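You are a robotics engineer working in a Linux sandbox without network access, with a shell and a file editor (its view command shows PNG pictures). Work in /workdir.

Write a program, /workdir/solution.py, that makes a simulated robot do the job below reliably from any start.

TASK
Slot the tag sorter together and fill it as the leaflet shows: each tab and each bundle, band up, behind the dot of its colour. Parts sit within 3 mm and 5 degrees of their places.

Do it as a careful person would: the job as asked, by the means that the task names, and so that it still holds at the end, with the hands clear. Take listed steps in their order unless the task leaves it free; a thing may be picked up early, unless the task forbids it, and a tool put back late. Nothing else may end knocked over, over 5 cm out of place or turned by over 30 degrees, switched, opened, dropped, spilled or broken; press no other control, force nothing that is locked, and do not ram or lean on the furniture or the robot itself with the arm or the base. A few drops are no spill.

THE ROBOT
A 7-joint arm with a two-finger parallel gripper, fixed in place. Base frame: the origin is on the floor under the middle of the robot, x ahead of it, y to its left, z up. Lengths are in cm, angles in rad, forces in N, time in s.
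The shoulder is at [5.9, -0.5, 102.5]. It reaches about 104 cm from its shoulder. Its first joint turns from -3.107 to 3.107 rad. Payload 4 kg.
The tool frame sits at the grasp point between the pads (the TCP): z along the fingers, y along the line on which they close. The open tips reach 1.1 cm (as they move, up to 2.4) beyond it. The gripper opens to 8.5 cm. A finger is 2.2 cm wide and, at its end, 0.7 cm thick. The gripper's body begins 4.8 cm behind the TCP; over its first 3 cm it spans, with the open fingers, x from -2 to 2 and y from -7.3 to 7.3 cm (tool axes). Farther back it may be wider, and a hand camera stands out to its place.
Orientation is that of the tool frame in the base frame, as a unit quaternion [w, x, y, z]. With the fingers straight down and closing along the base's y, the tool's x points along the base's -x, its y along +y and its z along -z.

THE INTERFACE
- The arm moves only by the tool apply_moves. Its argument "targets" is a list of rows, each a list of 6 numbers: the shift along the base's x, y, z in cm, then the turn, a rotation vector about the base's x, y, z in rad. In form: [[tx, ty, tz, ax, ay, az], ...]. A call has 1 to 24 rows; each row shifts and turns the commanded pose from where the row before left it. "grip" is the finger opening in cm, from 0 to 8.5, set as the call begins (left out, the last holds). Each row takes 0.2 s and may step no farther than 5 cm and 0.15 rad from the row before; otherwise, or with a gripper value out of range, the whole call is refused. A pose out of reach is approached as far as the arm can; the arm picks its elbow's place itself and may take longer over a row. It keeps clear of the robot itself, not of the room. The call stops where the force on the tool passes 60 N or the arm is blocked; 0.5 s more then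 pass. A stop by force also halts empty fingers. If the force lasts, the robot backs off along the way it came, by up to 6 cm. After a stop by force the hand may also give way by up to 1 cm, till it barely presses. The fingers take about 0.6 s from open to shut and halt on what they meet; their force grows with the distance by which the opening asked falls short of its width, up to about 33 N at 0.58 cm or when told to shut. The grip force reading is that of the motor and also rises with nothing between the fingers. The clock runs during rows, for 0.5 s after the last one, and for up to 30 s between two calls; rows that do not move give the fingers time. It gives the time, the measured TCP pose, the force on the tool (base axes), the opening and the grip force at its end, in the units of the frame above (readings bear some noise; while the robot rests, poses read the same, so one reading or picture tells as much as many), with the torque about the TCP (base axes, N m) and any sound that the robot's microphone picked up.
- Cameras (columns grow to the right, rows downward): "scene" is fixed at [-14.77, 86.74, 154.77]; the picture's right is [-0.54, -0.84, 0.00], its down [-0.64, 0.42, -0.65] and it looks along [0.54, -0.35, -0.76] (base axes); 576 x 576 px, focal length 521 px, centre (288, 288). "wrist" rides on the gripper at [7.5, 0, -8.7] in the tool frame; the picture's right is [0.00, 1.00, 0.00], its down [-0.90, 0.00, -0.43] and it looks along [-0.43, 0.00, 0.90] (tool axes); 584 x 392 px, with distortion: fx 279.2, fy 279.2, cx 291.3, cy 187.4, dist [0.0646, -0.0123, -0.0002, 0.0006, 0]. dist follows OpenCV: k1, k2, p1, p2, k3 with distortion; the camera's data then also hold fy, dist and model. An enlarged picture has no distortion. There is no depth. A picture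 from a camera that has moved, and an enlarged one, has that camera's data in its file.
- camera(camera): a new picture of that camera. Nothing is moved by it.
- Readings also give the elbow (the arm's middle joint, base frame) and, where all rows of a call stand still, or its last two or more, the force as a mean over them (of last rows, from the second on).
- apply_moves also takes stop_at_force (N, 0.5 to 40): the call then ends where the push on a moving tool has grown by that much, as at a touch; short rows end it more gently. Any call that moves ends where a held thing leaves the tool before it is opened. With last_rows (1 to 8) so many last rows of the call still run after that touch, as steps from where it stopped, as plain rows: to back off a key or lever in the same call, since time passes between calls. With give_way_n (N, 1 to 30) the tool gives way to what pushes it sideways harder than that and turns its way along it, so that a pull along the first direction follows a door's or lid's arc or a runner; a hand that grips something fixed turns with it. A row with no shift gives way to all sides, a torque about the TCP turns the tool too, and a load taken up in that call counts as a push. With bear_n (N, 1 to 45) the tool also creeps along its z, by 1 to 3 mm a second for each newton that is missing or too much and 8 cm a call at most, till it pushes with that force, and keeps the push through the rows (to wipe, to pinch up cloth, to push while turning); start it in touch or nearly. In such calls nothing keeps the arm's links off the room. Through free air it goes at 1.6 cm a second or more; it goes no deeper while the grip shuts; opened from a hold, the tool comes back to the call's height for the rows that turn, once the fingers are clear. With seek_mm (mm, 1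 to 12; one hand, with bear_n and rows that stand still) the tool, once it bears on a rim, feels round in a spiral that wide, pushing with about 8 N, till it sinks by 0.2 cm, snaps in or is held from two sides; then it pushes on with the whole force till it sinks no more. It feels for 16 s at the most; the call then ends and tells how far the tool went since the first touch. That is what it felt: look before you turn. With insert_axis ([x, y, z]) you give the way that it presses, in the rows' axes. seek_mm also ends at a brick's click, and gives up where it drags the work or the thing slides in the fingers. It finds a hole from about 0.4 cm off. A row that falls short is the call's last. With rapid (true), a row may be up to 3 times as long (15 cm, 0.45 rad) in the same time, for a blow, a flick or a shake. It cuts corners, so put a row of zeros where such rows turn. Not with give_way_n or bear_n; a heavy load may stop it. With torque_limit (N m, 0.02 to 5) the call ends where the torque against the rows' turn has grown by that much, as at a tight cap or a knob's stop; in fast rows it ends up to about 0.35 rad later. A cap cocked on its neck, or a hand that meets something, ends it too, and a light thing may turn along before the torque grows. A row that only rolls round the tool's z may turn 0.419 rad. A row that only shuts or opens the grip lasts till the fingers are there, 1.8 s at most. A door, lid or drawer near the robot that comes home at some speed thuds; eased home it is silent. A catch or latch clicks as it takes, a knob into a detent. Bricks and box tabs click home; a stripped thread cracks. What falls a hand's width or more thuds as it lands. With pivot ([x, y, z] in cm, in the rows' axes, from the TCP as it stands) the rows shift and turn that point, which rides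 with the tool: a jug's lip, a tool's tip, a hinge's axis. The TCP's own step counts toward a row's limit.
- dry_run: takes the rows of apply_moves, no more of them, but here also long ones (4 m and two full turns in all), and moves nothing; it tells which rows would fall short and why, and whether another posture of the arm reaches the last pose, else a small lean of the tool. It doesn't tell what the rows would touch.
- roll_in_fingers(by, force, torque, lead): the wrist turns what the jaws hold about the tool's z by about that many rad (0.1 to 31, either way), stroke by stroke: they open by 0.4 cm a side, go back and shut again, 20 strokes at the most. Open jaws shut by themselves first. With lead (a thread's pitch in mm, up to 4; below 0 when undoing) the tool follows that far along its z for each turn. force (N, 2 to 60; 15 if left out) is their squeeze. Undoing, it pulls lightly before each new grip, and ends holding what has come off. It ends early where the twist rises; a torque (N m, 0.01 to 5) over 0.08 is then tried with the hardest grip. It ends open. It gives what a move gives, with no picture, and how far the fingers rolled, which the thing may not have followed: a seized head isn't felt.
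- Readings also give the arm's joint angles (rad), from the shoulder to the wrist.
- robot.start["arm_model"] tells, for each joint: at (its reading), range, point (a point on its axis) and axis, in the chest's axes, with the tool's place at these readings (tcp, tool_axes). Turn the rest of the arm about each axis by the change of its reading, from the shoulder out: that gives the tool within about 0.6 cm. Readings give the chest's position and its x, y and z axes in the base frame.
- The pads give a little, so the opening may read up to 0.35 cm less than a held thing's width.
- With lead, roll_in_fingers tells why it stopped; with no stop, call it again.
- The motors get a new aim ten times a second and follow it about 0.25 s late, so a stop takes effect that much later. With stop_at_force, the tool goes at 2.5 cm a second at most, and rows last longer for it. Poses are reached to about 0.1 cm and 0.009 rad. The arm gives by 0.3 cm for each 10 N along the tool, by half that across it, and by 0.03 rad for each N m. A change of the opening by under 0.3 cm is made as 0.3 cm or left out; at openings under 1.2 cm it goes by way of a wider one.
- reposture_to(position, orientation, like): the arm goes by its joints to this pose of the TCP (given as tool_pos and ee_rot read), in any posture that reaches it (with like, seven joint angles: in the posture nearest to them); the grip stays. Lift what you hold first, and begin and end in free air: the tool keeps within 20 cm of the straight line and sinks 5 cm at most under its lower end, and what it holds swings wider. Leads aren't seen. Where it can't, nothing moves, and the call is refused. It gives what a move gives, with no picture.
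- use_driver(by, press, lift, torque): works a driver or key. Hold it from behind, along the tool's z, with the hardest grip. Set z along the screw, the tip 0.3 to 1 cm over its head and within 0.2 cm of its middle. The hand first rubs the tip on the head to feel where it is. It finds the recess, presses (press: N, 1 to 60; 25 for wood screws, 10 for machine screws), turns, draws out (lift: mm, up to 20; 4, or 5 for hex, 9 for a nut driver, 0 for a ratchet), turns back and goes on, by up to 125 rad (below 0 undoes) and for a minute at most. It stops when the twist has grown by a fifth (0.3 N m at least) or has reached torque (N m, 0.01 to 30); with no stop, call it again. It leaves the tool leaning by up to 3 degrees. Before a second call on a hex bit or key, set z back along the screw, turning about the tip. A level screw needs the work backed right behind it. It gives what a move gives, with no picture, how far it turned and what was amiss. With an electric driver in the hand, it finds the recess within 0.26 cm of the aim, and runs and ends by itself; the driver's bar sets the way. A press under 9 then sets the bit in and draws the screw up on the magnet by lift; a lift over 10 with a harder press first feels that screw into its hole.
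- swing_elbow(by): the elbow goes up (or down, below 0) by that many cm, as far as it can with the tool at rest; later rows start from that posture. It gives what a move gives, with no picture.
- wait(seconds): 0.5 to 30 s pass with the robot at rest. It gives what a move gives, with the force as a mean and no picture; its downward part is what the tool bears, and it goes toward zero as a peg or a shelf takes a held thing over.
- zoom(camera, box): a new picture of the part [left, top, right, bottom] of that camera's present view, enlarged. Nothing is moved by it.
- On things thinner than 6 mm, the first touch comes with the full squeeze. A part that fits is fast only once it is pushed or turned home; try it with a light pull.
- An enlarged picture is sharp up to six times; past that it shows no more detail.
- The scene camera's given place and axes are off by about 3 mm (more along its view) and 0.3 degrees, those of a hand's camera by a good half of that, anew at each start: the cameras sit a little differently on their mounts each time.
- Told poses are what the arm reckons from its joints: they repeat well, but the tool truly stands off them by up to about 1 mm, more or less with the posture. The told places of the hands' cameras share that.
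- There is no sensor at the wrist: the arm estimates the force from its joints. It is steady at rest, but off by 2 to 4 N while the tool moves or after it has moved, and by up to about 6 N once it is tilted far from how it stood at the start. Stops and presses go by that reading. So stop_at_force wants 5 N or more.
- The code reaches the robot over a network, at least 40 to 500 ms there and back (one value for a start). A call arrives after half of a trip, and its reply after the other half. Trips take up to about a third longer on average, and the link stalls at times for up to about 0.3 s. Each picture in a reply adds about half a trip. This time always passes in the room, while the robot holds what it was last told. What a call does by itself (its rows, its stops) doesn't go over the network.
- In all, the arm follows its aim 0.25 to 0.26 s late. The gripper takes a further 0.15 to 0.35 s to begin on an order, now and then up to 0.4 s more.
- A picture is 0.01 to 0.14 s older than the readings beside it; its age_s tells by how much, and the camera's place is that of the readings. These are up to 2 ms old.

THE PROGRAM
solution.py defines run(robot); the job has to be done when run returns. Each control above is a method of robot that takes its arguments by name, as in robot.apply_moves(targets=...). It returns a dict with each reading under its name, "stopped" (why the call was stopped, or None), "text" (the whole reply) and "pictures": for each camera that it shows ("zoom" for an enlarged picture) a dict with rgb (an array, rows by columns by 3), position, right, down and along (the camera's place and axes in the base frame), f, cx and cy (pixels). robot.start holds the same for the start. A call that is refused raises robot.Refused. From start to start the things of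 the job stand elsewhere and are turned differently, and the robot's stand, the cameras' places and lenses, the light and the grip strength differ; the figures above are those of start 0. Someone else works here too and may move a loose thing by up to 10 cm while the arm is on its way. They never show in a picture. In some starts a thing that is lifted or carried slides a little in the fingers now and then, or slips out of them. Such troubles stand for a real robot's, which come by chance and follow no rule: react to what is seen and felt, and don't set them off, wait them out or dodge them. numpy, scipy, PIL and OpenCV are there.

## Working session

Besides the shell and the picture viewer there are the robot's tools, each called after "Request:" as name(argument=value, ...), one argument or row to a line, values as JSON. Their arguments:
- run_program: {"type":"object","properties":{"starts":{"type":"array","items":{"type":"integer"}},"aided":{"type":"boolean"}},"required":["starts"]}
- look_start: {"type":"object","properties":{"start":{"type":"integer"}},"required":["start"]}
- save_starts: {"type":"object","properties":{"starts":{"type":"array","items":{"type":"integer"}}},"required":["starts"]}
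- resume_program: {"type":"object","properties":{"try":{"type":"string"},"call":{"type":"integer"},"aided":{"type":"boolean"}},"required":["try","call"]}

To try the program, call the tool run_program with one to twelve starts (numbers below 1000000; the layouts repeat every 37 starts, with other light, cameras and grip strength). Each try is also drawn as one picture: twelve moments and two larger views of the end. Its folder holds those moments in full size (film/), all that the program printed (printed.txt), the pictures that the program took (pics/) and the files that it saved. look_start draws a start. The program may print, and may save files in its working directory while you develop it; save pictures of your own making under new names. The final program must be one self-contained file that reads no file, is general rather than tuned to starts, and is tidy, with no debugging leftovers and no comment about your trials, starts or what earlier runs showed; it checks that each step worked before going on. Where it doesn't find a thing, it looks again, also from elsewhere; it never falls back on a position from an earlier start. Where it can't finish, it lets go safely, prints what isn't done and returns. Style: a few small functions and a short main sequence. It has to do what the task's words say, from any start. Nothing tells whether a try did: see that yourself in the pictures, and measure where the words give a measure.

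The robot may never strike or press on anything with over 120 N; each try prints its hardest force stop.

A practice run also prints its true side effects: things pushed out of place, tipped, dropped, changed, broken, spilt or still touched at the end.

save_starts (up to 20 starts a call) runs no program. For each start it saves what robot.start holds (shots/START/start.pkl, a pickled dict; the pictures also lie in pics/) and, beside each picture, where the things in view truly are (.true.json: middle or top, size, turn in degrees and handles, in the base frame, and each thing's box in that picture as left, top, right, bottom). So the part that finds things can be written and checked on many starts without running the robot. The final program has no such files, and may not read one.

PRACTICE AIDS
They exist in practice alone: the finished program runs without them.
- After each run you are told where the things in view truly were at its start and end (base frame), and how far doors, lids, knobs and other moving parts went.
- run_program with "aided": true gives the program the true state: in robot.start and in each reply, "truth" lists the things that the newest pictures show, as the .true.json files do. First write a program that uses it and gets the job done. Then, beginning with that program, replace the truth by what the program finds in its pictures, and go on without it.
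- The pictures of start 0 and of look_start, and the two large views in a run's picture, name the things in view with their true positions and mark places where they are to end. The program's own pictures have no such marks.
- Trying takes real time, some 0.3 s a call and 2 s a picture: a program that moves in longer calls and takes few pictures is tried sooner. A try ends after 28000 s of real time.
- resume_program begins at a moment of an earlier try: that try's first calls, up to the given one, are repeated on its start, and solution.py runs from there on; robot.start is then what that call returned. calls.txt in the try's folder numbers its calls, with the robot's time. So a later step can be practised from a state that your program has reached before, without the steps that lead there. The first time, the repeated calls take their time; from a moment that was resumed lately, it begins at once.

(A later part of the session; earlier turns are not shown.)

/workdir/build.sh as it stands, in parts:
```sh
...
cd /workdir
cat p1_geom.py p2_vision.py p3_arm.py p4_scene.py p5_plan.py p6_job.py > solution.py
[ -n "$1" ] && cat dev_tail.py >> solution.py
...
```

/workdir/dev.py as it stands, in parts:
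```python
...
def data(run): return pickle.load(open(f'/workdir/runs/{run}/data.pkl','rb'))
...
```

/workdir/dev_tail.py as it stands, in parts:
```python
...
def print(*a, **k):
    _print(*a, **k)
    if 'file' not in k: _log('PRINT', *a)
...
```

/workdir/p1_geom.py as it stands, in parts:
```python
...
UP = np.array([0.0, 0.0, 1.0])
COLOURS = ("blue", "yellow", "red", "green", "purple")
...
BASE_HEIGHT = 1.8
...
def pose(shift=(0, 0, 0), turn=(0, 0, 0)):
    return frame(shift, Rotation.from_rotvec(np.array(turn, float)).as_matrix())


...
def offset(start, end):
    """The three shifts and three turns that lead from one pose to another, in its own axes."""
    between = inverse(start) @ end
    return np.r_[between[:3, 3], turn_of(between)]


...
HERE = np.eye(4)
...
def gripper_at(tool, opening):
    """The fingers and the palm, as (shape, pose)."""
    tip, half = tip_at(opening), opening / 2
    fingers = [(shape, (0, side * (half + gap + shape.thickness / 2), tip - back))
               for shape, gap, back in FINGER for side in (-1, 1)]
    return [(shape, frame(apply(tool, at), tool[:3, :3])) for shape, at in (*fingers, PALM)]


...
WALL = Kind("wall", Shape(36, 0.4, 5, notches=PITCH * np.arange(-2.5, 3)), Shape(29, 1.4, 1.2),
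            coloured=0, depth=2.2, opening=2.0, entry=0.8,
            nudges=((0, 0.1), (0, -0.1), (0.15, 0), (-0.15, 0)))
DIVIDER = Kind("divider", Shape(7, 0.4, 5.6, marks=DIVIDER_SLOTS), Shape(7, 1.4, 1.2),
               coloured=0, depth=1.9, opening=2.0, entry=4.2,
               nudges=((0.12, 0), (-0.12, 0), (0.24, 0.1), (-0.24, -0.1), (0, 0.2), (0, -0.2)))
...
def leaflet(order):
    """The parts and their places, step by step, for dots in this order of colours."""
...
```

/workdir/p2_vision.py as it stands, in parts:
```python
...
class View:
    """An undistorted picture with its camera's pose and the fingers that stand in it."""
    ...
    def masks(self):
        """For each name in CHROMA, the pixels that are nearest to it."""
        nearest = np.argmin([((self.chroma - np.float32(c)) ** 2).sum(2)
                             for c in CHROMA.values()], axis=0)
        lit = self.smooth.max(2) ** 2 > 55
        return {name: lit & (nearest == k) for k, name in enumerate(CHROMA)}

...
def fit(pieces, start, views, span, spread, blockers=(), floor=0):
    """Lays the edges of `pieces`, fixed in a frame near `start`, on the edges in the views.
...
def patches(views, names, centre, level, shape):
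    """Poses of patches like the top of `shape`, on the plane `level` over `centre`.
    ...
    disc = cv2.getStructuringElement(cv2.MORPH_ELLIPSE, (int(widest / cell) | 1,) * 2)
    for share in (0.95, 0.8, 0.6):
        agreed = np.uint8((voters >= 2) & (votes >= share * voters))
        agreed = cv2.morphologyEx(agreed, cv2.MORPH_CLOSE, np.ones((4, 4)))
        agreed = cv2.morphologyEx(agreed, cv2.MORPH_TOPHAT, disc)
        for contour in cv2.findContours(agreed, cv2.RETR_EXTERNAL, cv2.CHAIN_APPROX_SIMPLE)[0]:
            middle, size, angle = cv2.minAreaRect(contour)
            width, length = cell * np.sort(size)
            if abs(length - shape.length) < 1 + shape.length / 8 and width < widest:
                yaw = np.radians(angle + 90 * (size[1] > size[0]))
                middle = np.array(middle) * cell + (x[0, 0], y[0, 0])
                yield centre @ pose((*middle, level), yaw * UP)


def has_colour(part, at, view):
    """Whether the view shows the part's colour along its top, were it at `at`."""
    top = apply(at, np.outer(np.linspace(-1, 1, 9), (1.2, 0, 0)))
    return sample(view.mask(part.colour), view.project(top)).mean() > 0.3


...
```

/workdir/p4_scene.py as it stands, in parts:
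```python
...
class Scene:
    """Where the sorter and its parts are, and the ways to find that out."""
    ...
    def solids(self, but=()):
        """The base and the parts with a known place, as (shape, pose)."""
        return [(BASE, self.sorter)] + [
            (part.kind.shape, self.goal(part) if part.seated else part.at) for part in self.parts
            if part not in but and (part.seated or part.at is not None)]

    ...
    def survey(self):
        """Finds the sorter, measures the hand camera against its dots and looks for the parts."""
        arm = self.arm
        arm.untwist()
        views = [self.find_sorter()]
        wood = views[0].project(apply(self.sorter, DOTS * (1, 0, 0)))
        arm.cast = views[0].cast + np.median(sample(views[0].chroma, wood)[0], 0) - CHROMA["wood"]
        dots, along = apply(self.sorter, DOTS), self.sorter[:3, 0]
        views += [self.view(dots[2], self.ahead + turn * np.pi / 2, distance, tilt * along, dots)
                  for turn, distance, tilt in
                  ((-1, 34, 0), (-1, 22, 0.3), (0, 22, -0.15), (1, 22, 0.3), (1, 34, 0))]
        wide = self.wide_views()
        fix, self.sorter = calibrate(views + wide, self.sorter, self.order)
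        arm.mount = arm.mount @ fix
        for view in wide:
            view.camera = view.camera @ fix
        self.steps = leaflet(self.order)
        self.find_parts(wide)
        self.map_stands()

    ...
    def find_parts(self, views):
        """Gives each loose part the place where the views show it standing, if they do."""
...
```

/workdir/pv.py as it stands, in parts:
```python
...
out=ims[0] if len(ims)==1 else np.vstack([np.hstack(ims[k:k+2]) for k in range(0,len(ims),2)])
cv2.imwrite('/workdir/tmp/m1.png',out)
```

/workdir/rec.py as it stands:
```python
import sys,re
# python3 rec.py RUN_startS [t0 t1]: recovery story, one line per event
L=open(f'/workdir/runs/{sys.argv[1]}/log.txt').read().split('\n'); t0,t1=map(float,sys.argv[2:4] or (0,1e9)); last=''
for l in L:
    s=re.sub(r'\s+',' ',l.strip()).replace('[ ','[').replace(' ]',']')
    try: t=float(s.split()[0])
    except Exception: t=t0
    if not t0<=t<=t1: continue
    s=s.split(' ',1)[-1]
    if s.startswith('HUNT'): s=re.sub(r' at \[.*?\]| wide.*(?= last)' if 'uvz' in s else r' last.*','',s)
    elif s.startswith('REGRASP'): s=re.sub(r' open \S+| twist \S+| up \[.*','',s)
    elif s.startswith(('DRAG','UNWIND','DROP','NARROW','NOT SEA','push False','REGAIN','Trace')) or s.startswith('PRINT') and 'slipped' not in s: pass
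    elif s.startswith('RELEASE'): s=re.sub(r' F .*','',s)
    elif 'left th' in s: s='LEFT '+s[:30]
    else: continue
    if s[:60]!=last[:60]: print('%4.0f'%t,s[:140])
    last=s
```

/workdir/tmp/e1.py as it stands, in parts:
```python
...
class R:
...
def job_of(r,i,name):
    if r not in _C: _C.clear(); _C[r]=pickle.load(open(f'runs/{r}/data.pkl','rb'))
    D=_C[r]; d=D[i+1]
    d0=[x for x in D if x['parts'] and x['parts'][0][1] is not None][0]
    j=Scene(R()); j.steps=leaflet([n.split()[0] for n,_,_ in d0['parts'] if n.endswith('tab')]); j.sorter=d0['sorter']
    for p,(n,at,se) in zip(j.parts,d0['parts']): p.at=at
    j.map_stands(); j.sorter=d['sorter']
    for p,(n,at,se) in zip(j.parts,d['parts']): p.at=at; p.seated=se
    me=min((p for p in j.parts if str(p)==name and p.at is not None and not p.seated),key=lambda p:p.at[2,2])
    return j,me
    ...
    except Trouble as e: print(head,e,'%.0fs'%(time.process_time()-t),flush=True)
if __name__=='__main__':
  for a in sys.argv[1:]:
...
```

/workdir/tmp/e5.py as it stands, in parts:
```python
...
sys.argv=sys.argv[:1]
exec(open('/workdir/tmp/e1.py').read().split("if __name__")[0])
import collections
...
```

Request:
run_program(
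  starts=[73,74,75,76,77,78,79,80,81,82,83,84],
)

```text
start 73: the program ran to its end; ended at 846 s after 545 calls; force stops 0; side effects: none; picture: runs/035_start73/film.png
truly, at the start (base frame, cm): long wall middle [50.6, 48.4, 77.1], turned -45.0 degrees; long wall middle [53.4, 51.3, 77.1], turned -45.0 degrees; divider middle [20.6, 53.6, 77.4], turned -45.0 degrees; divider middle [14.5, 59.8, 77.4], turned -45.0 degrees; divider middle [23.8, 56.7, 77.4], turned -45.0 degrees; divider middle [17.6, 62.9, 77.4], turned -45.0 degrees; divider middle [26.9, 59.8, 77.4], turned -45.0 degrees; divider middle [20.7, 66.0, 77.4], turned -45.0 degrees; blue size tab middle [42.8, 31.5, 76.6], turned -45.0 degrees; blue tag bundle middle [66.0, 16.1, 79.1], turned -45.0 degrees; yellow size tab middle [29.3, 42.6, 76.2], turned 89.0 degrees; yellow tag bundle middle [70.0, 20.1, 79.1], turned -45.0 degrees; red size tab middle [47.4, 26.9, 76.6], turned -45.0 degrees; red tag bundle middle [62.1, 12.2, 79.1], turned -45.0 degrees; green size tab middle [33.6, 40.7, 76.6], turned -45.0 degrees; green tag bundle middle [60.0, 22.2, 79.1], turned -45.0 degrees
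truly, at the end (base frame, cm): long wall middle [43.6, 41.6, 78.1], turned -45.0 degrees; long wall middle [46.3, 44.3, 78.1], turned -45.0 degrees; divider middle [33.3, 54.6, 79.2], turned -135.0 degrees; divider middle [42.6, 45.3, 79.2], turned -135.0 degrees; divider middle [38.0, 49.9, 79.2], turned -135.0 degrees; divider middle [52.0, 35.9, 79.2], turned -135.0 degrees; divider middle [47.3, 40.6, 79.2], turned -135.0 degrees; divider middle [56.6, 31.3, 79.2], turned -135.0 degrees; blue size tab middle [34.3, 50.9, 80.8], turned -45.0 degrees; blue tag bundle middle [35.5, 52.3, 80.9], turned -45.0 degrees; yellow size tab middle [38.9, 46.2, 80.8], turned 135.0 degrees; yellow tag bundle middle [40.3, 47.6, 80.9], turned -45.0 degrees; red size tab middle [43.6, 41.6, 80.8], turned -45.0 degrees; red tag bundle middle [44.9, 42.9, 80.9], turned -45.0 degrees; green size tab middle [48.2, 36.9, 80.8], turned -45.0 degrees; green tag bundle middle [49.6, 38.3, 80.9], turned -45.0 degrees
truly, parts that move: dispatch carton front flap turns from -90 (shut) to 60 (open) degrees: 6 at the start, 6 to 6 on the way, 6 at the end
The sorter is built and filled.

start 74: the program ran to its end; ended at 893 s after 608 calls; force stops 0; side effects: none; picture: runs/035_start74/film.png
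truly, at the start (base frame, cm): long wall middle [47.0, 52.0, 77.1], turned -45.0 degrees; long wall middle [49.8, 54.8, 77.1], turned -45.0 degrees; divider middle [17.1, 57.1, 77.4], turned -45.0 degrees; divider middle [10.9, 63.3, 77.4], turned -45.0 degrees; divider middle [20.2, 60.2, 77.4], turned -45.0 degrees; divider middle [14.1, 66.4, 77.4], turned -45.0 degrees; divider middle [23.3, 63.4, 77.4], turned -45.0 degrees; divider middle [17.2, 69.5, 77.4], turned -45.0 degrees; blue size tab middle [39.2, 35.0, 76.6], turned -45.0 degrees; blue tag bundle middle [62.5, 19.7, 79.1], turned -45.0 degrees; yellow size tab middle [24.7, 47.3, 76.2], turned -9.0 degrees; yellow tag bundle middle [66.5, 23.6, 79.1], turned -45.0 degrees; red size tab middle [43.8, 30.4, 76.6], turned -45.0 degrees; red tag bundle middle [58.5, 15.7, 79.1], turned -45.0 degrees; green size tab middle [30.0, 44.2, 76.6], turned -45.0 degrees; green tag bundle middle [56.4, 25.7, 79.1], turned -45.0 degrees
truly, at the end (base frame, cm): long wall middle [40.1, 45.1, 78.1], turned -45.0 degrees; long wall middle [42.7, 47.8, 78.1], turned -45.0 degrees; divider middle [29.8, 58.1, 79.2], turned -135.0 degrees; divider middle [39.1, 48.8, 79.2], turned -135.0 degrees; divider middle [34.4, 53.4, 79.2], turned -135.0 degrees; divider middle [48.4, 39.4, 79.2], turned -135.0 degrees; divider middle [43.7, 44.1, 79.2], turned -135.0 degrees; divider middle [53.1, 34.8, 79.2], turned -135.0 degrees; blue size tab middle [30.7, 54.4, 80.8], turned -45.0 degrees; blue tag bundle middle [32.2, 55.8, 80.9], turned -45.0 degrees; yellow size tab middle [35.4, 49.7, 80.8], turned -45.0 degrees; yellow tag bundle middle [36.7, 50.9, 80.9], turned -45.0 degrees; red size tab middle [40.0,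 45.1, 80.8], turned -45.0 degrees; red tag bundle middle [41.5, 46.5, 80.9], turned -45.0 degrees; green size tab middle [44.7, 40.4, 80.8], turned -45.0 degrees; green tag bundle middle [46.1, 41.8, 80.9], turned -45.0 degrees
green bundle: it slipped out of the fingers
The sorter is built and filled.

start 75: the program ran to its end; ended at 772 s after 529 calls; force stops 0; side effects: none; picture: runs/035_start75/film.png
truly, at the start (base frame, cm): long wall middle [50.5, 55.5, 77.1], turned -45.0 degrees; long wall middle [53.4, 58.3, 77.1], turned -45.0 degrees; divider middle [20.6, 60.7, 77.4], turned -45.0 degrees; divider middle [14.5, 66.8, 77.4], turned -45.0 degrees; divider middle [23.7, 63.8, 77.4], turned -45.0 degrees; divider middle [17.6, 69.9, 77.4], turned -45.0 degrees; divider middle [26.9, 66.9, 77.4], turned -45.0 degrees; divider middle [20.7, 73.0, 77.4], turned -45.0 degrees; blue size tab middle [42.8, 38.5, 76.6], turned -45.0 degrees; blue tag bundle middle [66.0, 23.2, 79.1], turned -45.0 degrees; yellow size tab middle [29.9, 50.2, 76.2], turned -38.0 degrees; yellow tag bundle middle [70.0, 27.2, 79.1], turned -45.0 degrees; red size tab middle [47.4, 34.0, 76.6], turned -45.0 degrees; red tag bundle middle [62.1, 19.2, 79.1], turned -45.0 degrees; green size tab middle [33.6, 47.7, 76.6], turned -45.0 degrees; green tag bundle middle [60.0, 29.3, 79.1], turned -45.0 degrees
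truly, at the end (base frame, cm): long wall middle [43.6, 48.6, 78.1], turned -45.0 degrees; long wall middle [46.3, 51.3, 78.1], turned -45.0 degrees; divider middle [33.3, 61.6, 79.2], turned -135.0 degrees; divider middle [42.7, 52.3, 79.2], turned -135.0 degrees; divider middle [38.0, 57.0, 79.2], turned -135.0 degrees; divider middle [52.0, 43.0, 79.2], turned -135.0 degrees; divider middle [47.3, 47.6, 79.2], turned -135.0 degrees; divider middle [56.7, 38.3, 79.2], turned -135.0 degrees; blue size tab middle [34.2, 58.0, 80.8], turned -45.0 degrees; blue tag bundle middle [35.7, 59.3, 80.9], turned -45.0 degrees; yellow size tab middle [38.9, 53.3, 80.8], turned -45.0 degrees; yellow tag bundle middle [40.3, 54.6, 80.9], turned -45.0 degrees; red size tab middle [43.6, 48.6, 80.8], turned -45.0 degrees; red tag bundle middle [45.0, 50.0, 80.9], turned -46.0 degrees; green size tab middle [48.3, 43.9, 80.8], turned -45.0 degrees; green tag bundle middle [49.7, 45.3, 80.9], turned -45.0 degrees
The sorter is built and filled.

start 76: the program ran to its end; ended at 797 s after 518 calls; force stops 0; side effects: none; picture: runs/035_start76/film.png
truly, at the start (base frame, cm): long wall middle [36.4, 48.4, 77.1], turned -45.0 degrees; long wall middle [39.2, 51.3, 77.1], turned -45.0 degrees; divider middle [6.5, 53.6, 77.4], turned -45.0 degrees; divider middle [0.3, 59.8, 77.4], turned -45.0 degrees; divider middle [9.6, 56.7, 77.4], turned -45.0 degrees; divider middle [3.5, 62.9, 77.4], turned -45.0 degrees; divider middle [12.7, 59.8, 77.4], turned -45.0 degrees; divider middle [6.6, 66.0, 77.4], turned -45.0 degrees; blue size tab middle [28.6, 31.5, 76.6], turned -45.0 degrees; blue tag bundle middle [51.9, 16.1, 79.1], turned -45.0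 degrees; yellow size tab middle [15.0, 42.4, 76.2], turned -1.0 degrees; yellow tag bundle middle [55.9, 20.1, 79.1], turned -45.0 degrees; red size tab middle [33.2, 26.9, 76.6], turned -45.0 degrees; red tag bundle middle [47.9, 12.2, 79.1], turned -45.0 degrees; green size tab middle [19.4, 40.7, 76.6], turned -45.0 degrees; green tag bundle middle [45.8, 22.2, 79.1], turned -45.0 degrees
truly, at the end (base frame, cm): long wall middle [29.5, 41.5, 78.1], turned -45.0 degrees; long wall middle [32.2, 44.2, 78.1], turned -45.0 degrees; divider middle [19.1, 54.5, 79.2], turned -135.0 degrees; divider middle [28.5, 45.2, 79.2], turned -135.0 degrees; divider middle [23.8, 49.9, 79.2], turned -135.0 degrees; divider middle [37.8, 35.9, 79.2], turned -135.0 degrees; divider middle [33.1, 40.5, 79.2], turned -135.0 degrees; divider middle [42.5, 31.2, 79.2], turned -135.0 degrees; blue size tab middle [20.1, 50.9, 80.8], turned -45.0 degrees; blue tag bundle middle [21.5, 52.1, 80.9], turned -45.0 degrees; yellow size tab middle [24.9, 46.1, 80.8], turned -45.0 degrees; yellow tag bundle middle [26.1, 47.5, 80.9], turned -45.0 degrees; red size tab middle [29.6, 41.4, 80.8], turned -45.0 degrees; red tag bundle middle [30.8, 42.7, 80.9], turned -45.0 degrees; green size tab middle [34.1, 36.8, 80.8], turned -45.0 degrees; green tag bundle middle [35.4, 38.2, 80.9], turned -45.0 degrees
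The sorter is built and filled.

start 77: the program ran to its end; ended at 1289 s after 807 calls; force stops 0; side effects: none; picture: runs/035_start77/film.png
truly, at the start (base frame, cm): long wall middle [39.9, 52.0, 77.1], turned -45.0 degrees; long wall middle [42.8, 54.8, 77.1], turned -45.0 degrees; divider middle [10.0, 57.1, 77.4], turned -45.0 degrees; divider middle [3.9, 63.3, 77.4], turned -45.0 degrees; divider middle [13.1, 60.2, 77.4], turned -45.0 degrees; divider middle [7.0, 66.4, 77.4], turned -45.0 degrees; divider middle [16.3, 63.4, 77.4], turned -45.0 degrees; divider middle [10.1, 69.5, 77.4], turned -45.0 degrees; blue size tab middle [32.2, 35.0, 76.6], turned -45.0 degrees; blue tag bundle middle [55.4, 19.7, 79.1], turned -45.0 degrees; yellow size tab middle [18.4, 48.8, 76.6], turned -45.0 degrees; yellow tag bundle middle [59.4, 23.6, 79.1], turned -45.0 degrees; red size tab middle [36.8, 30.4, 76.6], turned -45.0 degrees; red tag bundle middle [51.5, 15.7, 79.1], turned -45.0 degrees; green size tab middle [23.0, 44.2, 76.6], turned -45.0 degrees; green tag bundle middle [49.4, 25.7, 79.1], turned -45.0 degrees
truly, at the end (base frame, cm): long wall middle [33.0, 45.1, 78.1], turned -45.0 degrees; long wall middle [35.7, 47.7, 78.1], turned -45.0 degrees; divider middle [22.7, 58.1, 79.2], turned -135.0 degrees; divider middle [27.3, 53.4, 79.2], turned -135.0 degrees; divider middle [46.0, 34.8, 79.2], turned -135.0 degrees; divider middle [41.3, 39.4, 79.2], turned -135.0 degrees; divider middle [32.0, 48.7, 79.2], turned -135.0 degrees; divider middle [36.7, 44.1, 79.2], turned -135.0 degrees; blue size tab middle [23.6, 54.4, 80.8], turned -45.0 degrees; blue tag bundle middle [25.0, 55.7, 80.9], turned -45.0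 degrees; yellow size tab middle [28.3, 49.7, 80.8], turned -45.0 degrees; yellow tag bundle middle [29.6, 51.1, 80.9], turned -45.0 degrees; red size tab middle [32.9, 45.1, 80.8], turned -45.0 degrees; red tag bundle middle [34.3, 46.4, 80.9], turned -45.0 degrees; green size tab middle [37.6, 40.5, 80.8], turned -45.0 degrees; green tag bundle middle [39.0, 41.8, 80.9], turned -45.0 degrees
yellow bundle: it slipped out of the fingers
The sorter is built and filled.

start 78: the program ran to its end; ended at 805 s after 538 calls; force stops 0; side effects: none; picture: runs/035_start78/film.png
truly, at the start (base frame, cm): long wall middle [50.6, 55.5, 77.1], turned -45.0 degrees; long wall middle [53.4, 58.3, 77.1], turned -45.0 degrees; divider middle [20.6, 60.7, 77.4], turned -45.0 degrees; divider middle [14.5, 66.8, 77.4], turned -45.0 degrees; divider middle [23.8, 63.8, 77.4], turned -45.0 degrees; divider middle [17.6, 69.9, 77.4], turned -45.0 degrees; divider middle [26.9, 66.9, 77.4], turned -45.0 degrees; divider middle [20.7, 73.0, 77.4], turned -45.0 degrees; blue size tab middle [42.8, 38.5, 76.6], turned -45.0 degrees; blue tag bundle middle [66.0, 23.2, 79.1], turned -45.0 degrees; yellow size tab middle [29.0, 52.3, 76.6], turned -45.0 degrees; yellow tag bundle middle [70.0, 27.2, 79.1], turned -45.0 degrees; red size tab middle [47.4, 33.9, 76.6], turned -45.0 degrees; red tag bundle middle [62.1, 19.2, 79.1], turned -45.0 degrees; green size tab middle [33.6, 47.7, 76.6], turned -45.0 degrees; green tag bundle middle [60.0, 29.3, 79.1], turned -45.0 degrees
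truly, at the end (base frame, cm): long wall middle [43.6, 48.6, 78.1], turned -45.0 degrees; long wall middle [46.3, 51.3, 78.1], turned -45.0 degrees; divider middle [33.3, 61.6, 79.2], turned -135.0 degrees; divider middle [42.6, 52.3, 79.2], turned -135.0 degrees; divider middle [38.0, 56.9, 79.2], turned -135.0 degrees; divider middle [52.0, 43.0, 79.2], turned -135.0 degrees; divider middle [47.3, 47.6, 79.2], turned -135.0 degrees; divider middle [56.6, 38.3, 79.2], turned -135.0 degrees; blue size tab middle [34.3, 58.0, 80.8], turned -45.0 degrees; blue tag bundle middle [35.5, 59.2, 80.9], turned -45.0 degrees; yellow size tab middle [38.9, 53.3, 80.8], turned -45.0 degrees; yellow tag bundle middle [40.3, 54.5, 80.9], turned -45.0 degrees; red size tab middle [43.6, 48.6, 80.8], turned -45.0 degrees; red tag bundle middle [45.0, 50.0, 80.9], turned -45.0 degrees; green size tab middle [48.2, 44.0, 80.8], turned -45.0 degrees; green tag bundle middle [49.6, 45.3, 80.9], turned -45.0 degrees
The sorter is built and filled.

start 79: the program ran to its end; ended at 716 s after 512 calls; force stops 0; side effects: none; picture: runs/035_start79/film.png
truly, at the start (base frame, cm): long wall middle [50.6, 41.4, 77.1], turned -45.0 degrees; long wall middle [53.4, 44.2, 77.1], turned -45.0 degrees; divider middle [20.6, 46.5, 77.4], turned -45.0 degrees; divider middle [14.5, 52.7, 77.4], turned -45.0 degrees; divider middle [23.7, 49.6, 77.4], turned -45.0 degrees; divider middle [17.6, 55.8, 77.4], turned -45.0 degrees; divider middle [26.9, 52.8, 77.4], turned -45.0 degrees; divider middle [20.7, 58.9, 77.4], turned -45.0 degrees; blue size tab middle [42.8, 24.4, 76.6], turned -45.0 degrees; blue tag bundle middle [66.0, 9.1, 79.1], turned -45.0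 degrees; yellow size tab middle [29.0, 38.2, 76.6], turned -45.0 degrees; yellow tag bundle middle [70.0, 13.0, 79.1], turned -45.0 degrees; red size tab middle [47.4, 19.8, 76.6], turned -45.0 degrees; red tag bundle middle [62.1, 5.1, 79.1], turned -45.0 degrees; green size tab middle [33.6, 33.6, 76.6], turned -45.0 degrees; green tag bundle middle [60.0, 15.1, 79.1], turned -45.0 degrees
truly, at the end (base frame, cm): long wall middle [43.6, 34.4, 78.1], turned -45.0 degrees; long wall middle [46.3, 37.1, 78.1], turned -45.0 degrees; divider middle [33.3, 47.4, 79.2], turned -135.0 degrees; divider middle [42.7, 38.1, 79.2], turned -135.0 degrees; divider middle [38.0, 42.8, 79.2], turned -135.0 degrees; divider middle [52.0, 28.8, 79.2], turned -135.0 degrees; divider middle [47.3, 33.5, 79.2], turned -135.0 degrees; divider middle [56.7, 24.1, 79.2], turned -135.0 degrees; blue size tab middle [34.3, 43.8, 80.8], turned -45.0 degrees; blue tag bundle middle [35.7, 45.1, 80.9], turned -45.0 degrees; yellow size tab middle [38.9, 39.1, 80.8], turned -45.0 degrees; yellow tag bundle middle [40.2, 40.4, 80.9], turned -45.0 degrees; red size tab middle [43.6, 34.4, 80.8], turned -45.0 degrees; red tag bundle middle [45.0, 35.9, 80.9], turned -45.0 degrees; green size tab middle [48.3, 29.8, 80.8], turned -45.0 degrees; green tag bundle middle [49.7, 31.1, 80.9], turned -46.0 degrees
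The sorter is built and filled.

start 80: the program ran to its end; ended at 821 s after 546 calls; force stops 0; side effects: none; picture: runs/035_start80/film.png
truly, at the start (base frame, cm): long wall middle [47.0, 52.0, 77.1], turned -45.0 degrees; long wall middle [49.8, 54.8, 77.1], turned -45.0 degrees; divider middle [17.1, 57.1, 77.4], turned -45.0 degrees; divider middle [10.9, 63.3, 77.4], turned -45.0 degrees; divider middle [20.2, 60.2, 77.4], turned -45.0 degrees; divider middle [14.1, 66.4, 77.4], turned -45.0 degrees; divider middle [23.3, 63.4, 77.4], turned -45.0 degrees; divider middle [17.2, 69.5, 77.4], turned -45.0 degrees; blue size tab middle [41.3, 35.5, 76.2], turned -153.0 degrees; blue tag bundle middle [62.5, 19.7, 79.1], turned -45.0 degrees; yellow size tab middle [25.4, 48.8, 76.6], turned -45.0 degrees; yellow tag bundle middle [66.5, 23.6, 79.1], turned -45.0 degrees; red size tab middle [43.8, 30.4, 76.6], turned -45.0 degrees; red tag bundle middle [58.5, 15.7, 79.1], turned -45.0 degrees; green size tab middle [30.0, 44.2, 76.6], turned -45.0 degrees; green tag bundle middle [56.4, 25.7, 79.1], turned -45.0 degrees
truly, at the end (base frame, cm): long wall middle [40.1, 45.1, 78.1], turned -45.0 degrees; long wall middle [42.8, 47.8, 78.1], turned -45.0 degrees; divider middle [29.8, 58.1, 79.2], turned -135.0 degrees; divider middle [39.1, 48.8, 79.2], turned -135.0 degrees; divider middle [34.4, 53.4, 79.2], turned -135.0 degrees; divider middle [48.4, 39.5, 79.2], turned -135.0 degrees; divider middle [43.8, 44.1, 79.2], turned -135.0 degrees; divider middle [53.1, 34.8, 79.2], turned -135.0 degrees; blue size tab middle [30.6, 54.5, 80.8], turned -45.0 degrees; blue tag bundle middle [32.0, 55.7, 80.9], turned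 -45.0 degrees; yellow size tab middle [35.4, 49.8, 80.8], turned -45.0 degrees; yellow tag bundle middle [36.6, 51.0, 80.9], turned -45.0 degrees; red size tab middle [40.2, 45.0, 80.8], turned -45.0 degrees; red tag bundle middle [41.4, 46.4, 80.9], turned -45.0 degrees; green size tab middle [44.7, 40.4, 80.8], turned -45.0 degrees; green tag bundle middle [46.1, 41.9, 80.9], turned -45.0 degrees
The sorter is built and filled.

start 81: the program ran to its end; ended at 772 s after 542 calls; force stops 0; side effects: none; picture: runs/035_start81/film.png
truly, at the start (base frame, cm): long wall middle [47.0, 44.9, 77.1], turned -45.0 degrees; long wall middle [49.8, 47.7, 77.1], turned -45.0 degrees; divider middle [17.1, 50.1, 77.4], turned -45.0 degrees; divider middle [10.9, 56.2, 77.4], turned -45.0 degrees; divider middle [20.2, 53.2, 77.4], turned -45.0 degrees; divider middle [14.1, 59.3, 77.4], turned -45.0 degrees; divider middle [23.3, 56.3, 77.4], turned -45.0 degrees; divider middle [17.2, 62.4, 77.4], turned -45.0 degrees; blue size tab middle [39.2, 27.9, 76.6], turned -45.0 degrees; blue tag bundle middle [62.5, 12.6, 79.1], turned -45.0 degrees; yellow size tab middle [25.4, 41.7, 76.6], turned -45.0 degrees; yellow tag bundle middle [66.5, 16.6, 79.1], turned -45.0 degrees; red size tab middle [43.8, 23.3, 76.6], turned -45.0 degrees; red tag bundle middle [58.5, 8.6, 79.1], turned -45.0 degrees; green size tab middle [30.0, 37.1, 76.6], turned -45.0 degrees; green tag bundle middle [56.4, 18.7, 79.1], turned -45.0 degrees
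truly, at the end (base frame, cm): long wall middle [40.1, 38.0, 78.1], turned -45.0 degrees; long wall middle [42.8, 40.7, 78.1], turned -45.0 degrees; divider middle [29.8, 51.0, 79.2], turned -135.0 degrees; divider middle [39.1, 41.7, 79.2], turned -135.0 degrees; divider middle [34.4, 46.3, 79.2], turned -135.0 degrees; divider middle [48.4, 32.4, 79.2], turned -135.0 degrees; divider middle [43.8, 37.0, 79.2], turned -135.0 degrees; divider middle [53.1, 27.7, 79.2], turned -135.0 degrees; blue size tab middle [30.8, 47.3, 80.8], turned -45.0 degrees; blue tag bundle middle [32.1, 48.6, 80.9], turned -45.0 degrees; yellow size tab middle [35.4, 42.7, 80.8], turned -45.0 degrees; yellow tag bundle middle [36.7, 43.9, 80.9], turned -45.0 degrees; red size tab middle [40.0, 38.1, 80.8], turned -45.0 degrees; red tag bundle middle [41.5, 39.3, 80.9], turned -45.0 degrees; green size tab middle [44.8, 33.3, 80.8], turned -45.0 degrees; green tag bundle middle [46.0, 34.7, 80.9], turned -45.0 degrees
The sorter is built and filled.

start 82: the program ran to its end; ended at 766 s after 536 calls; force stops 0; side effects: none; picture: runs/035_start82/film.png
truly, at the start (base frame, cm): long wall middle [54.1, 52.0, 77.1], turned -45.0 degrees; long wall middle [56.9, 54.8, 77.1], turned -45.0 degrees; divider middle [24.2, 57.1, 77.4], turned -45.0 degrees; divider middle [18.0, 63.3, 77.4], turned -45.0 degrees; divider middle [27.3, 60.3, 77.4], turned -45.0 degrees; divider middle [21.1, 66.4, 77.4], turned -45.0 degrees; divider middle [30.4, 63.4, 77.4], turned -45.0 degrees; divider middle [24.2, 69.5, 77.4], turned -45.0 degrees; blue size tab middle [46.3, 35.0, 76.6], turned -45.0 degrees; blue tag bundle middle [69.6, 19.7, 79.1], turned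 -45.0 degrees; yellow size tab middle [32.5, 48.8, 76.6], turned -45.0 degrees; yellow tag bundle middle [73.5, 23.6, 79.1], turned -45.0 degrees; red size tab middle [50.9, 30.4, 76.6], turned -45.0 degrees; red tag bundle middle [65.6, 15.7, 79.1], turned -45.0 degrees; green size tab middle [37.1, 44.2, 76.6], turned -45.0 degrees; green tag bundle middle [63.5, 25.8, 79.1], turned -45.0 degrees
truly, at the end (base frame, cm): long wall middle [47.2, 45.0, 78.1], turned -45.0 degrees; long wall middle [49.9, 47.7, 78.1], turned -45.0 degrees; divider middle [36.9, 58.1, 79.2], turned -135.0 degrees; divider middle [46.2, 48.8, 79.2], turned -135.0 degrees; divider middle [41.5, 53.4, 79.2], turned -135.0 degrees; divider middle [55.5, 39.4, 79.2], turned -135.0 degrees; divider middle [50.9, 44.1, 79.2], turned -135.0 degrees; divider middle [60.2, 34.7, 79.2], turned -135.0 degrees; blue size tab middle [37.8, 54.4, 80.8], turned -45.0 degrees; blue tag bundle middle [39.2, 55.8, 80.9], turned -45.0 degrees; yellow size tab middle [42.5, 49.7, 80.8], turned -45.0 degrees; yellow tag bundle middle [43.9, 51.2, 80.9], turned -45.0 degrees; red size tab middle [47.1, 45.1, 80.8], turned -45.0 degrees; red tag bundle middle [48.5, 46.5, 80.9], turned -45.0 degrees; green size tab middle [51.9, 40.4, 80.8], turned -45.0 degrees; green tag bundle middle [53.3, 41.8, 80.9], turned -45.0 degrees
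The sorter is built and filled.

start 83: the program ran to its end; ended at 772 s after 537 calls; force stops 0; side effects: none; picture: runs/035_start83/film.png
truly, at the start (base frame, cm): long wall middle [47.0, 59.0, 77.1], turned -45.0 degrees; long wall middle [49.9, 61.9, 77.1], turned -45.0 degrees; divider middle [17.1, 64.2, 77.4], turned -45.0 degrees; divider middle [11.0, 70.4, 77.4], turned -45.0 degrees; divider middle [20.2, 67.3, 77.4], turned -45.0 degrees; divider middle [14.1, 73.5, 77.4], turned -45.0 degrees; divider middle [23.3, 70.4, 77.4], turned -45.0 degrees; divider middle [17.2, 76.6, 77.4], turned -45.0 degrees; blue size tab middle [39.2, 42.1, 76.6], turned -45.0 degrees; blue tag bundle middle [62.5, 26.7, 79.1], turned -45.0 degrees; yellow size tab middle [25.5, 55.9, 76.6], turned -45.0 degrees; yellow tag bundle middle [66.5, 30.7, 79.1], turned -45.0 degrees; red size tab middle [43.8, 37.5, 76.6], turned -45.0 degrees; red tag bundle middle [58.5, 22.8, 79.1], turned -45.0 degrees; green size tab middle [30.1, 51.3, 76.6], turned -45.0 degrees; green tag bundle middle [56.4, 32.8, 79.1], turned -45.0 degrees
truly, at the end (base frame, cm): long wall middle [40.1, 52.2, 78.1], turned -45.0 degrees; long wall middle [42.8, 54.9, 78.1], turned -45.0 degrees; divider middle [29.8, 65.2, 79.2], turned -135.0 degrees; divider middle [39.1, 55.9, 79.2], turned -135.0 degrees; divider middle [34.4, 60.5, 79.2], turned -135.0 degrees; divider middle [48.4, 46.5, 79.2], turned -135.0 degrees; divider middle [43.8, 51.2, 79.2], turned -135.0 degrees; divider middle [53.1, 41.9, 79.2], turned -135.0 degrees; blue size tab middle [30.7, 61.5, 80.8], turned -45.0 degrees; blue tag bundle middle [32.2, 62.9, 80.9], turned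 -45.0 degrees; yellow size tab middle [35.4, 56.9, 80.8], turned -45.0 degrees; yellow tag bundle middle [36.7, 58.2, 80.9], turned -45.0 degrees; red size tab middle [40.0, 52.2, 80.8], turned -45.0 degrees; red tag bundle middle [41.4, 53.5, 80.9], turned -46.0 degrees; green size tab middle [44.7, 47.5, 80.8], turned -45.0 degrees; green tag bundle middle [46.1, 48.8, 80.9], turned -45.0 degrees
The sorter is built and filled.

start 84: the program ran to its end; ended at 735 s after 536 calls; force stops 0; side effects: none; picture: runs/035_start84/film.png
truly, at the start (base frame, cm): long wall middle [36.4, 55.5, 77.1], turned -45.0 degrees; long wall middle [39.2, 58.3, 77.1], turned -45.0 degrees; divider middle [6.5, 60.7, 77.4], turned -45.0 degrees; divider middle [0.3, 66.8, 77.4], turned -45.0 degrees; divider middle [9.6, 63.8, 77.4], turned -45.0 degrees; divider middle [3.5, 69.9, 77.4], turned -45.0 degrees; divider middle [12.7, 66.9, 77.4], turned -45.0 degrees; divider middle [6.6, 73.0, 77.4], turned -45.0 degrees; blue size tab middle [28.6, 38.5, 76.6], turned -45.0 degrees; blue tag bundle middle [51.9, 23.2, 79.1], turned -45.0 degrees; yellow size tab middle [14.8, 52.3, 76.6], turned -45.0 degrees; yellow tag bundle middle [55.9, 27.2, 79.1], turned -45.0 degrees; red size tab middle [33.2, 33.9, 76.6], turned -45.0 degrees; red tag bundle middle [47.9, 19.2, 79.1], turned -45.0 degrees; green size tab middle [19.4, 47.7, 76.6], turned -45.0 degrees; green tag bundle middle [45.8, 29.3, 79.1], turned -45.0 degrees
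truly, at the end (base frame, cm): long wall middle [29.5, 48.6, 78.1], turned -45.0 degrees; long wall middle [32.2, 51.2, 78.1], turned -45.0 degrees; divider middle [19.1, 61.5, 79.2], turned -135.0 degrees; divider middle [28.5, 52.2, 79.2], turned -135.0 degrees; divider middle [23.8, 56.9, 79.2], turned -135.0 degrees; divider middle [37.8, 42.9, 79.2], turned -135.0 degrees; divider middle [33.2, 47.5, 79.2], turned -135.0 degrees; divider middle [42.5, 38.2, 79.2], turned -135.0 degrees; blue size tab middle [20.2, 57.9, 80.8], turned -45.0 degrees; blue tag bundle middle [21.5, 59.2, 80.9], turned -45.0 degrees; yellow size tab middle [24.8, 53.2, 80.8], turned -45.0 degrees; yellow tag bundle middle [26.1, 54.4, 80.9], turned -44.0 degrees; red size tab middle [29.4, 48.6, 80.8], turned -45.0 degrees; red tag bundle middle [30.9, 49.9, 80.9], turned -45.0 degrees; green size tab middle [34.2, 43.8, 80.8], turned -45.0 degrees; green tag bundle middle [35.4, 45.3, 80.9], turned -45.0 degrees
The sorter is built and filled.
```

```bash
cd /workdir
for s in 73 74 75 76 77 78 79 80 81 82 83 84; do echo "$s push False $(grep -c 'push False' runs/035_start$s/log.txt) hunts $(grep -c HUNT runs/035_start$s/log.txt) notseated $(grep -c 'NOT SEATED' runs/035_start$s/log.txt) missing $(grep 'found' runs/035_start$s/log.txt | head -1 | grep -o 'NO ' | wc -l) regain $(grep -c REGAIN runs/035_start$s/log.txt)"; done; python3 rec.py 035_start77 | cut -c1-150; grep -m3 "found" runs/035_start77/log.txt | cut -c1-400
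```

```text
73 push False 0 hunts 0 notseated 0 missing 0 regain 0
74 push False 0 hunts 2 notseated 0 missing 0 regain 0
75 push False 0 hunts 0 notseated 0 missing 0 regain 0
76 push False 0 hunts 0 notseated 0 missing 0 regain 0
77 push False 1 hunts 6 notseated 0 missing 2 regain 0
78 push False 0 hunts 0 notseated 0 missing 0 regain 0
79 push False 0 hunts 0 notseated 0 missing 0 regain 0
80 push False 0 hunts 0 notseated 0 missing 1 regain 0
81 push False 1 hunts 0 notseated 0 missing 0 regain 0
82 push False 0 hunts 0 notseated 0 missing 0 regain 0
83 push False 1 hunts 0 notseated 0 missing 0 regain 0
84 push False 1 hunts 0 notseated 0 missing 0 regain 0
 416 HUNT divider pic 65 -> uvz [-33.5 -5.06 2.78] up [0. -0. 1.] last [0.68 0.38]
 554 HUNT divider at [-36. -7.] pic 91 -> wide [0.71 0.71 0.7]
 594 HUNT divider at [-36. 11.] pic 97 -> wide [0.7 0.67 0.61]
 681 HUNT divider pic 109 -> uvz [-24.81 -5.07 2.79] up [0. 0. 1.] last [0.73 0.45]
1001 push False [-0.01 -0.15 0.31 -0.35 0.07 -0.01]
1085 LEFT rows ['carry', 'move'] stopped
1159 HUNT yellow bundle pic 162 -> uvz [24.55 1.34 4.54] up [0. 0. 1.] last [0.71 0.47]
1228 HUNT yellow bundle pic 174 -> uvz [24.55 1.34 4.55] up [-0. -0. 1.] last [0.66 0.47]
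1286 PRINT The sorter is built and filled.
  61.5   found wal(0.0,8.0,3.2) wal(0.0,11.9,3.2) div(-24.8,-9.5,3.8) div(-33.5,-9.5,3.8) div(-24.8,-0.7,3.8) div(-33.5,-0.7,3.8) NO divider NO divider blu(6.4,-9.5,1.7) yel(-13.0,-9.5,1.8) red(13.0,-9.6,1.7) gre(-6.5,-9.5,1.7) pur(-0.0,-9.5,1.7) blu(33.8,-3.9,7.2) yel(33.8,1.6,7.2) red(33.8,-9.5,7.2) gre(25.2,-4.0,7.2) pur(23.2,-9.5,7.2)
 316.9   found NO divider NO divider blu(6.5,-9.5,1.8) yel(-13.0,-9.5,1.8) red(13.0,-9.5,1.8) gre(-6.5,-9.5,1.8) pur(-0.0,-9.5,1.8) blu(33.8,-3.9,7.2) yel(33.8,1.7,7.2) red(33.8,-9.5,7.2) gre(25.2,-3.9,7.2) pur(23.2,-9.5,7.2)
 349.1   found NO divider NO divider blu(6.5,-9.5,1.8) yel(-13.0,-9.5,1.7) red(13.0,-9.5,1.8) gre(-6.5,-9.5,1.8) pur(0.0,-9.5,1.8) blu(33.7,-3.8,7.2) yel(33.8,1.8,7.2) red(33.7,-9.4,7.2) gre(25.2,-3.9,7.2) pur(23.2,-9.5,7.2)
```

```bash
cd /workdir && cat > tmp/f2.py <<'E'
# offline candidates: python3 tmp/f2.py RUN [first_pic]
import sys
args=sys.argv[1:]; sys.argv=sys.argv[:1]
exec(open('/workdir/tmp/e1.py').read().split("if __name__")[0])
def views_of(D,idx,mount):
    out=[]
    for i in idx:
        d=D[i]; p=dict(d['pic']); p['rgb']=cv2.imdecode(p['rgb'],1)
        out.append(View(p,d['tool']@mount,gripper_at(d['tool'],d['width']),d['cast']))
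    return out
def load(r):
    D=pickle.load(open(f'runs/{r}/data.pkl','rb'))
    idx=[i for i,d in enumerate(D) if 'wide_views' in d['tag']][:8]
    d0=D[idx[-1]+1]
    j=Scene(R()); j.steps=leaflet([n.split()[0] for n,_,_ in d0['parts'] if n.endswith('tab')]); j.sorter=d0['sorter']
    return j,views_of(D,idx,d0['mount']),D,idx
if __name__=='__main__':
  for r in args:
    j,views,D,idx=load(r)
    sh=DIVIDER.shape
    for g in patches(views,["wood","pale",*COLOURS],j.sorter,sh.height-BASE_HEIGHT,sh):
        o=offset(j.sorter,g)
        if o[0]<-20:
            at,q=fit([(sh,HERE)],g,views,(0.9,0.7,0,0,0,0.6/sh.length),(1,1,.02,.005,.005,.3),j.solids(),j.sorter[2,3]-.5)
            print(r,o[:2],'-> ',offset(j.sorter,at)[:2],'q %.2f'%q)
    ims=[]
    for v in (views[0],views[1],views[6],views[7]):
        m=np.uint8(sum(v.masks[n] for n in ["wood","pale",*COLOURS])>0)*255
        ims.append(np.hstack([np.uint8(v.rgb),np.dstack([m]*3)]))
    im=np.vstack(ims); im=cv2.resize(im,None,fx=900/im.shape[1],fy=900/im.shape[1],interpolation=cv2.INTER_AREA)
    cv2.imwrite('tmp/m1.png',im[...,::-1])
E
python3 tmp/f2.py 027_start46 035_start77
```

```text
027_start46 [-24.69  -0.62] ->  [-24.79  -0.69] q 0.95
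027_start46 [-33.31  -0.62] ->  [-33.47  -0.7 ] q 0.93
027_start46 [-24.5  -5. ] ->  [-24.8   -5.05] q 0.97
027_start46 [-33.13  -5.06] ->  [-33.44  -5.06] q 0.95
027_start46 [-24.69  -0.62] ->  [-24.79  -0.69] q 0.95
027_start46 [-33.31  -0.62] ->  [-33.47  -0.7 ] q 0.93
027_start46 [-24.5   -5.06] ->  [-24.8   -5.05] q 0.98
027_start46 [-33.13  -5.03] ->  [-33.44  -5.06] q 0.94
027_start46 [-43.23   2.06] ->  [-43.64   2.21] q 0.46
027_start46 [-33.37  -0.34] ->  [-33.47  -0.7 ] q 0.93
035_start77 [-33.31  -0.69] ->  [-33.5   -0.71] q 0.95
035_start77 [-24.69  -0.94] ->  [-24.82  -0.68] q 0.90
035_start77 [-24.62  -9.  ] ->  [-24.81  -9.48] q 0.85
035_start77 [-32.87  -9.01] ->  [-33.5   -9.49] q 0.89
035_start77 [-33.31  -0.63] ->  [-33.49  -0.71] q 0.94
035_start77 [-24.69  -0.94] ->  [-24.82  -0.68] q 0.90
035_start77 [-24.62  -8.94] ->  [-24.81  -9.48] q 0.85
035_start77 [-32.81  -9.02] ->  [-33.49  -9.49] q 0.89
```

View /workdir/tmp/m1.png

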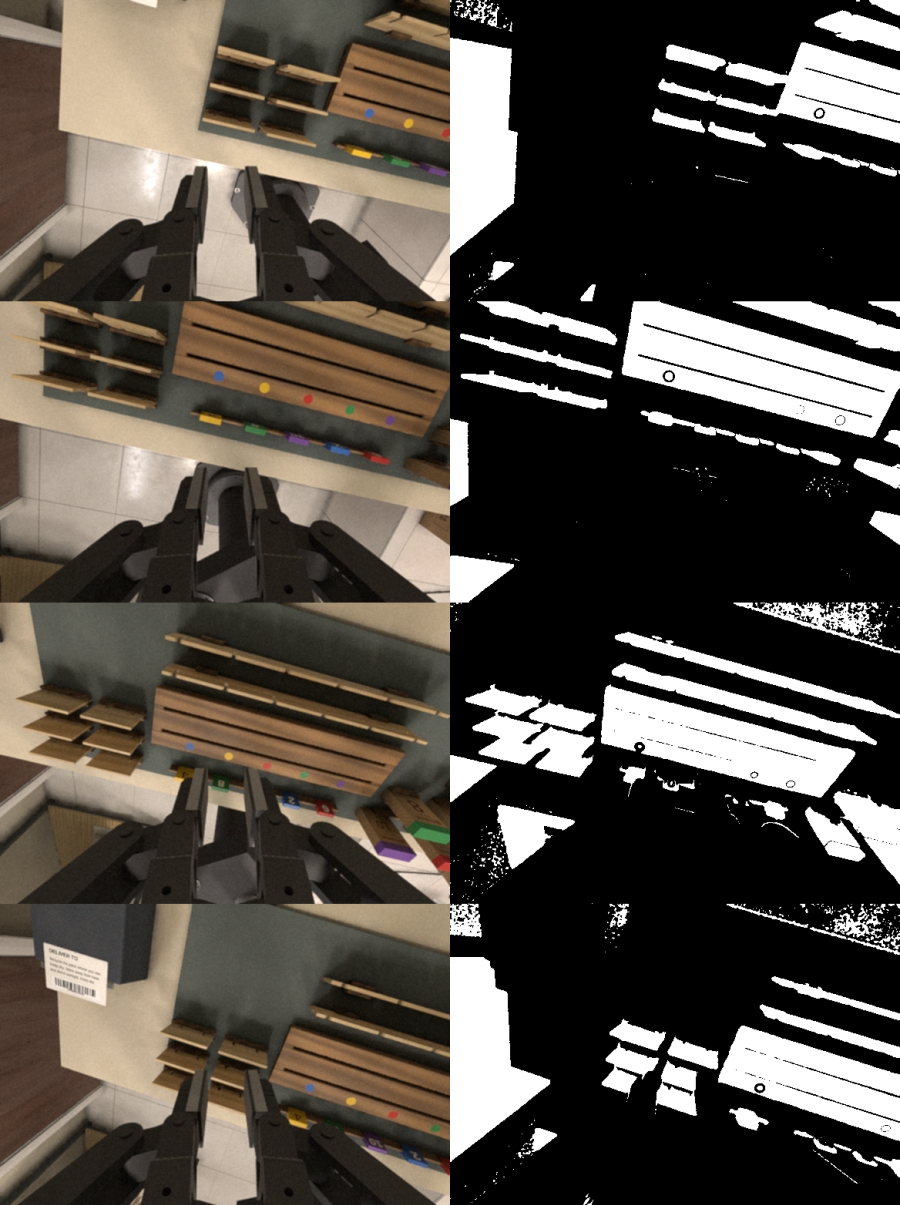

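```bash
cd /workdir && python3 - <<'E'
s=open('p2_vision.py').read()
old=s[s.index("            if abs(length - shape.length) < 1 + shape.length / 8 and width < widest:"):s.index("def has_colour")]
new='''            count = 1 + int(length > 1.8 * shape.length)    # two in a row may run together
            if abs(length / count - shape.length) < 1 + shape.length / 8 and width < widest:
                yaw = np.radians(angle + 90 * (size[1] > size[0]))
                middle = np.array(middle) * cell + (x[0, 0], y[0, 0])
                for along in (np.arange(count) - (count - 1) / 2) * (length - shape.length):
                    yield centre @ pose((*middle, level), yaw * UP) @ pose((along, 0, 0))


'''
open('p2_vision.py','w').write(s.replace(old,new))
E
cat > tmp/f3.py <<'E'
import sys
runs=sys.argv[1:]; sys.argv=sys.argv[:1]
exec(open('/workdir/tmp/f2.py').read().split("if __name__=='__main__':")[0])
NOM=[(x,y) for x in(-24.8,-33.5) for y in(-9.5,-5.05,-.7)]
for r in runs:
    j,views,D,idx=load(r); j.find_parts(views)
    miss=[str(p) for p in j.parts if p.at is None]
    bad=[(str(p),offset(j.sorter,p.at)[:2]) for p in j.parts if p.at is not None and p.kind is DIVIDER and np.linalg.norm(np.array(NOM)-offset(j.sorter,p.at)[:2],axis=1).min()>.4]
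    was=[n for n,at,_ in D[idx[-1]+1]['parts'] if at is None]
    moved=[str(p) for p,(n,at,_) in zip(j.parts,D[idx[-1]+1]['parts']) if p.kind is not DIVIDER and at is not None and p.at is not None and np.linalg.norm(at[:3,3]-p.at[:3,3])>.4]
    print(r,'missing',miss,'was',was,'bad',bad,'moved',moved,flush=True)
E
nproc; ls -d runs/02[479]_* runs/035_* | sed 's/runs\///' | OMP_NUM_THREADS=1 xargs -P 4 -n 3 python3 tmp/f3.py > tmp/f3.out 2>&1; wc -l tmp/f3.out; grep -v "missing \[\] was \[\] bad \[\] moved \[\]" tmp/f3.out | cut -c1-200
```

```text
2
36 tmp/f3.out
027_start46 missing [] was ['divider', 'divider'] bad [] moved []
035_start77 missing [] was ['divider', 'divider'] bad [] moved []
035_start80 missing ['wall'] was ['wall'] bad [] moved []
```

```bash
cd /workdir && grep "found" runs/035_start80/log.txt | cut -c1-70; cat > tmp/f4.py <<'E'
import sys
exec(open('/workdir/tmp/f2.py').read().split("if __name__=='__main__':")[0])
j,views,D,idx=load('035_start80'); sh=WALL.shape
_m=cv2.minAreaRect
def m(c):
    r=_m(c)
    if max(r[1])*.125>12: print('   patch',np.array(r[0])*.125-(52,28),np.sort(r[1])*.125)
    return r
cv2.minAreaRect=m
for g in patches(views,["wood","pale",*COLOURS],j.sorter,sh.height-BASE_HEIGHT,sh):
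    at,q=fit([(sh,HERE)],g,views,(0.9,0.7,0,0,0,0.6/sh.length),(1,1,.02,.005,.005,.3),j.solids(),j.sorter[2,3]-.5)
    print(offset(j.sorter,g)[:2],'-> ',offset(j.sorter,at)[:2],'q %.2f'%q)
E
python3 tmp/f4.py
```

```text
  63.2   found wal(0.0,8.0,3.2) NO wall div(-24.8,-9.5,3.8) div(-24.8,
 132.5   found wal(0.0,12.0,3.2) div(-24.7,-9.5,3.8) div(-24.8,-5.1,3.
   patch [ 0.19 12.19] [ 0.88 36.12]
[ 0.19 12.19] ->  [ 0.05 11.94] q 0.75
   patch [0.12 8.38] [ 1.5  36.25]
[0.12 8.38] ->  [0.04 7.99] q 0.87
   patch [ 0.12 12.19] [ 0.88 36.25]
[ 0.13 12.19] ->  [ 0.05 11.94] q 0.74
   patch [0.12 8.38] [ 1.5  36.25]
[0.12 8.38] ->  [0.04 7.99] q 0.87
   patch [ 0.19 12.12] [ 1.   36.38]
[ 0.19 12.13] ->  [ 0.05 11.94] q 0.74
   patch [0.19 8.38] [ 1.5  36.38]
[0.19 8.37] ->  [0.04 7.99] q 0.87
   patch [ 8.69 -8.67] [ 1.05 13.37]
   patch [-28.81  -8.94] [ 1.88 16.88]
```

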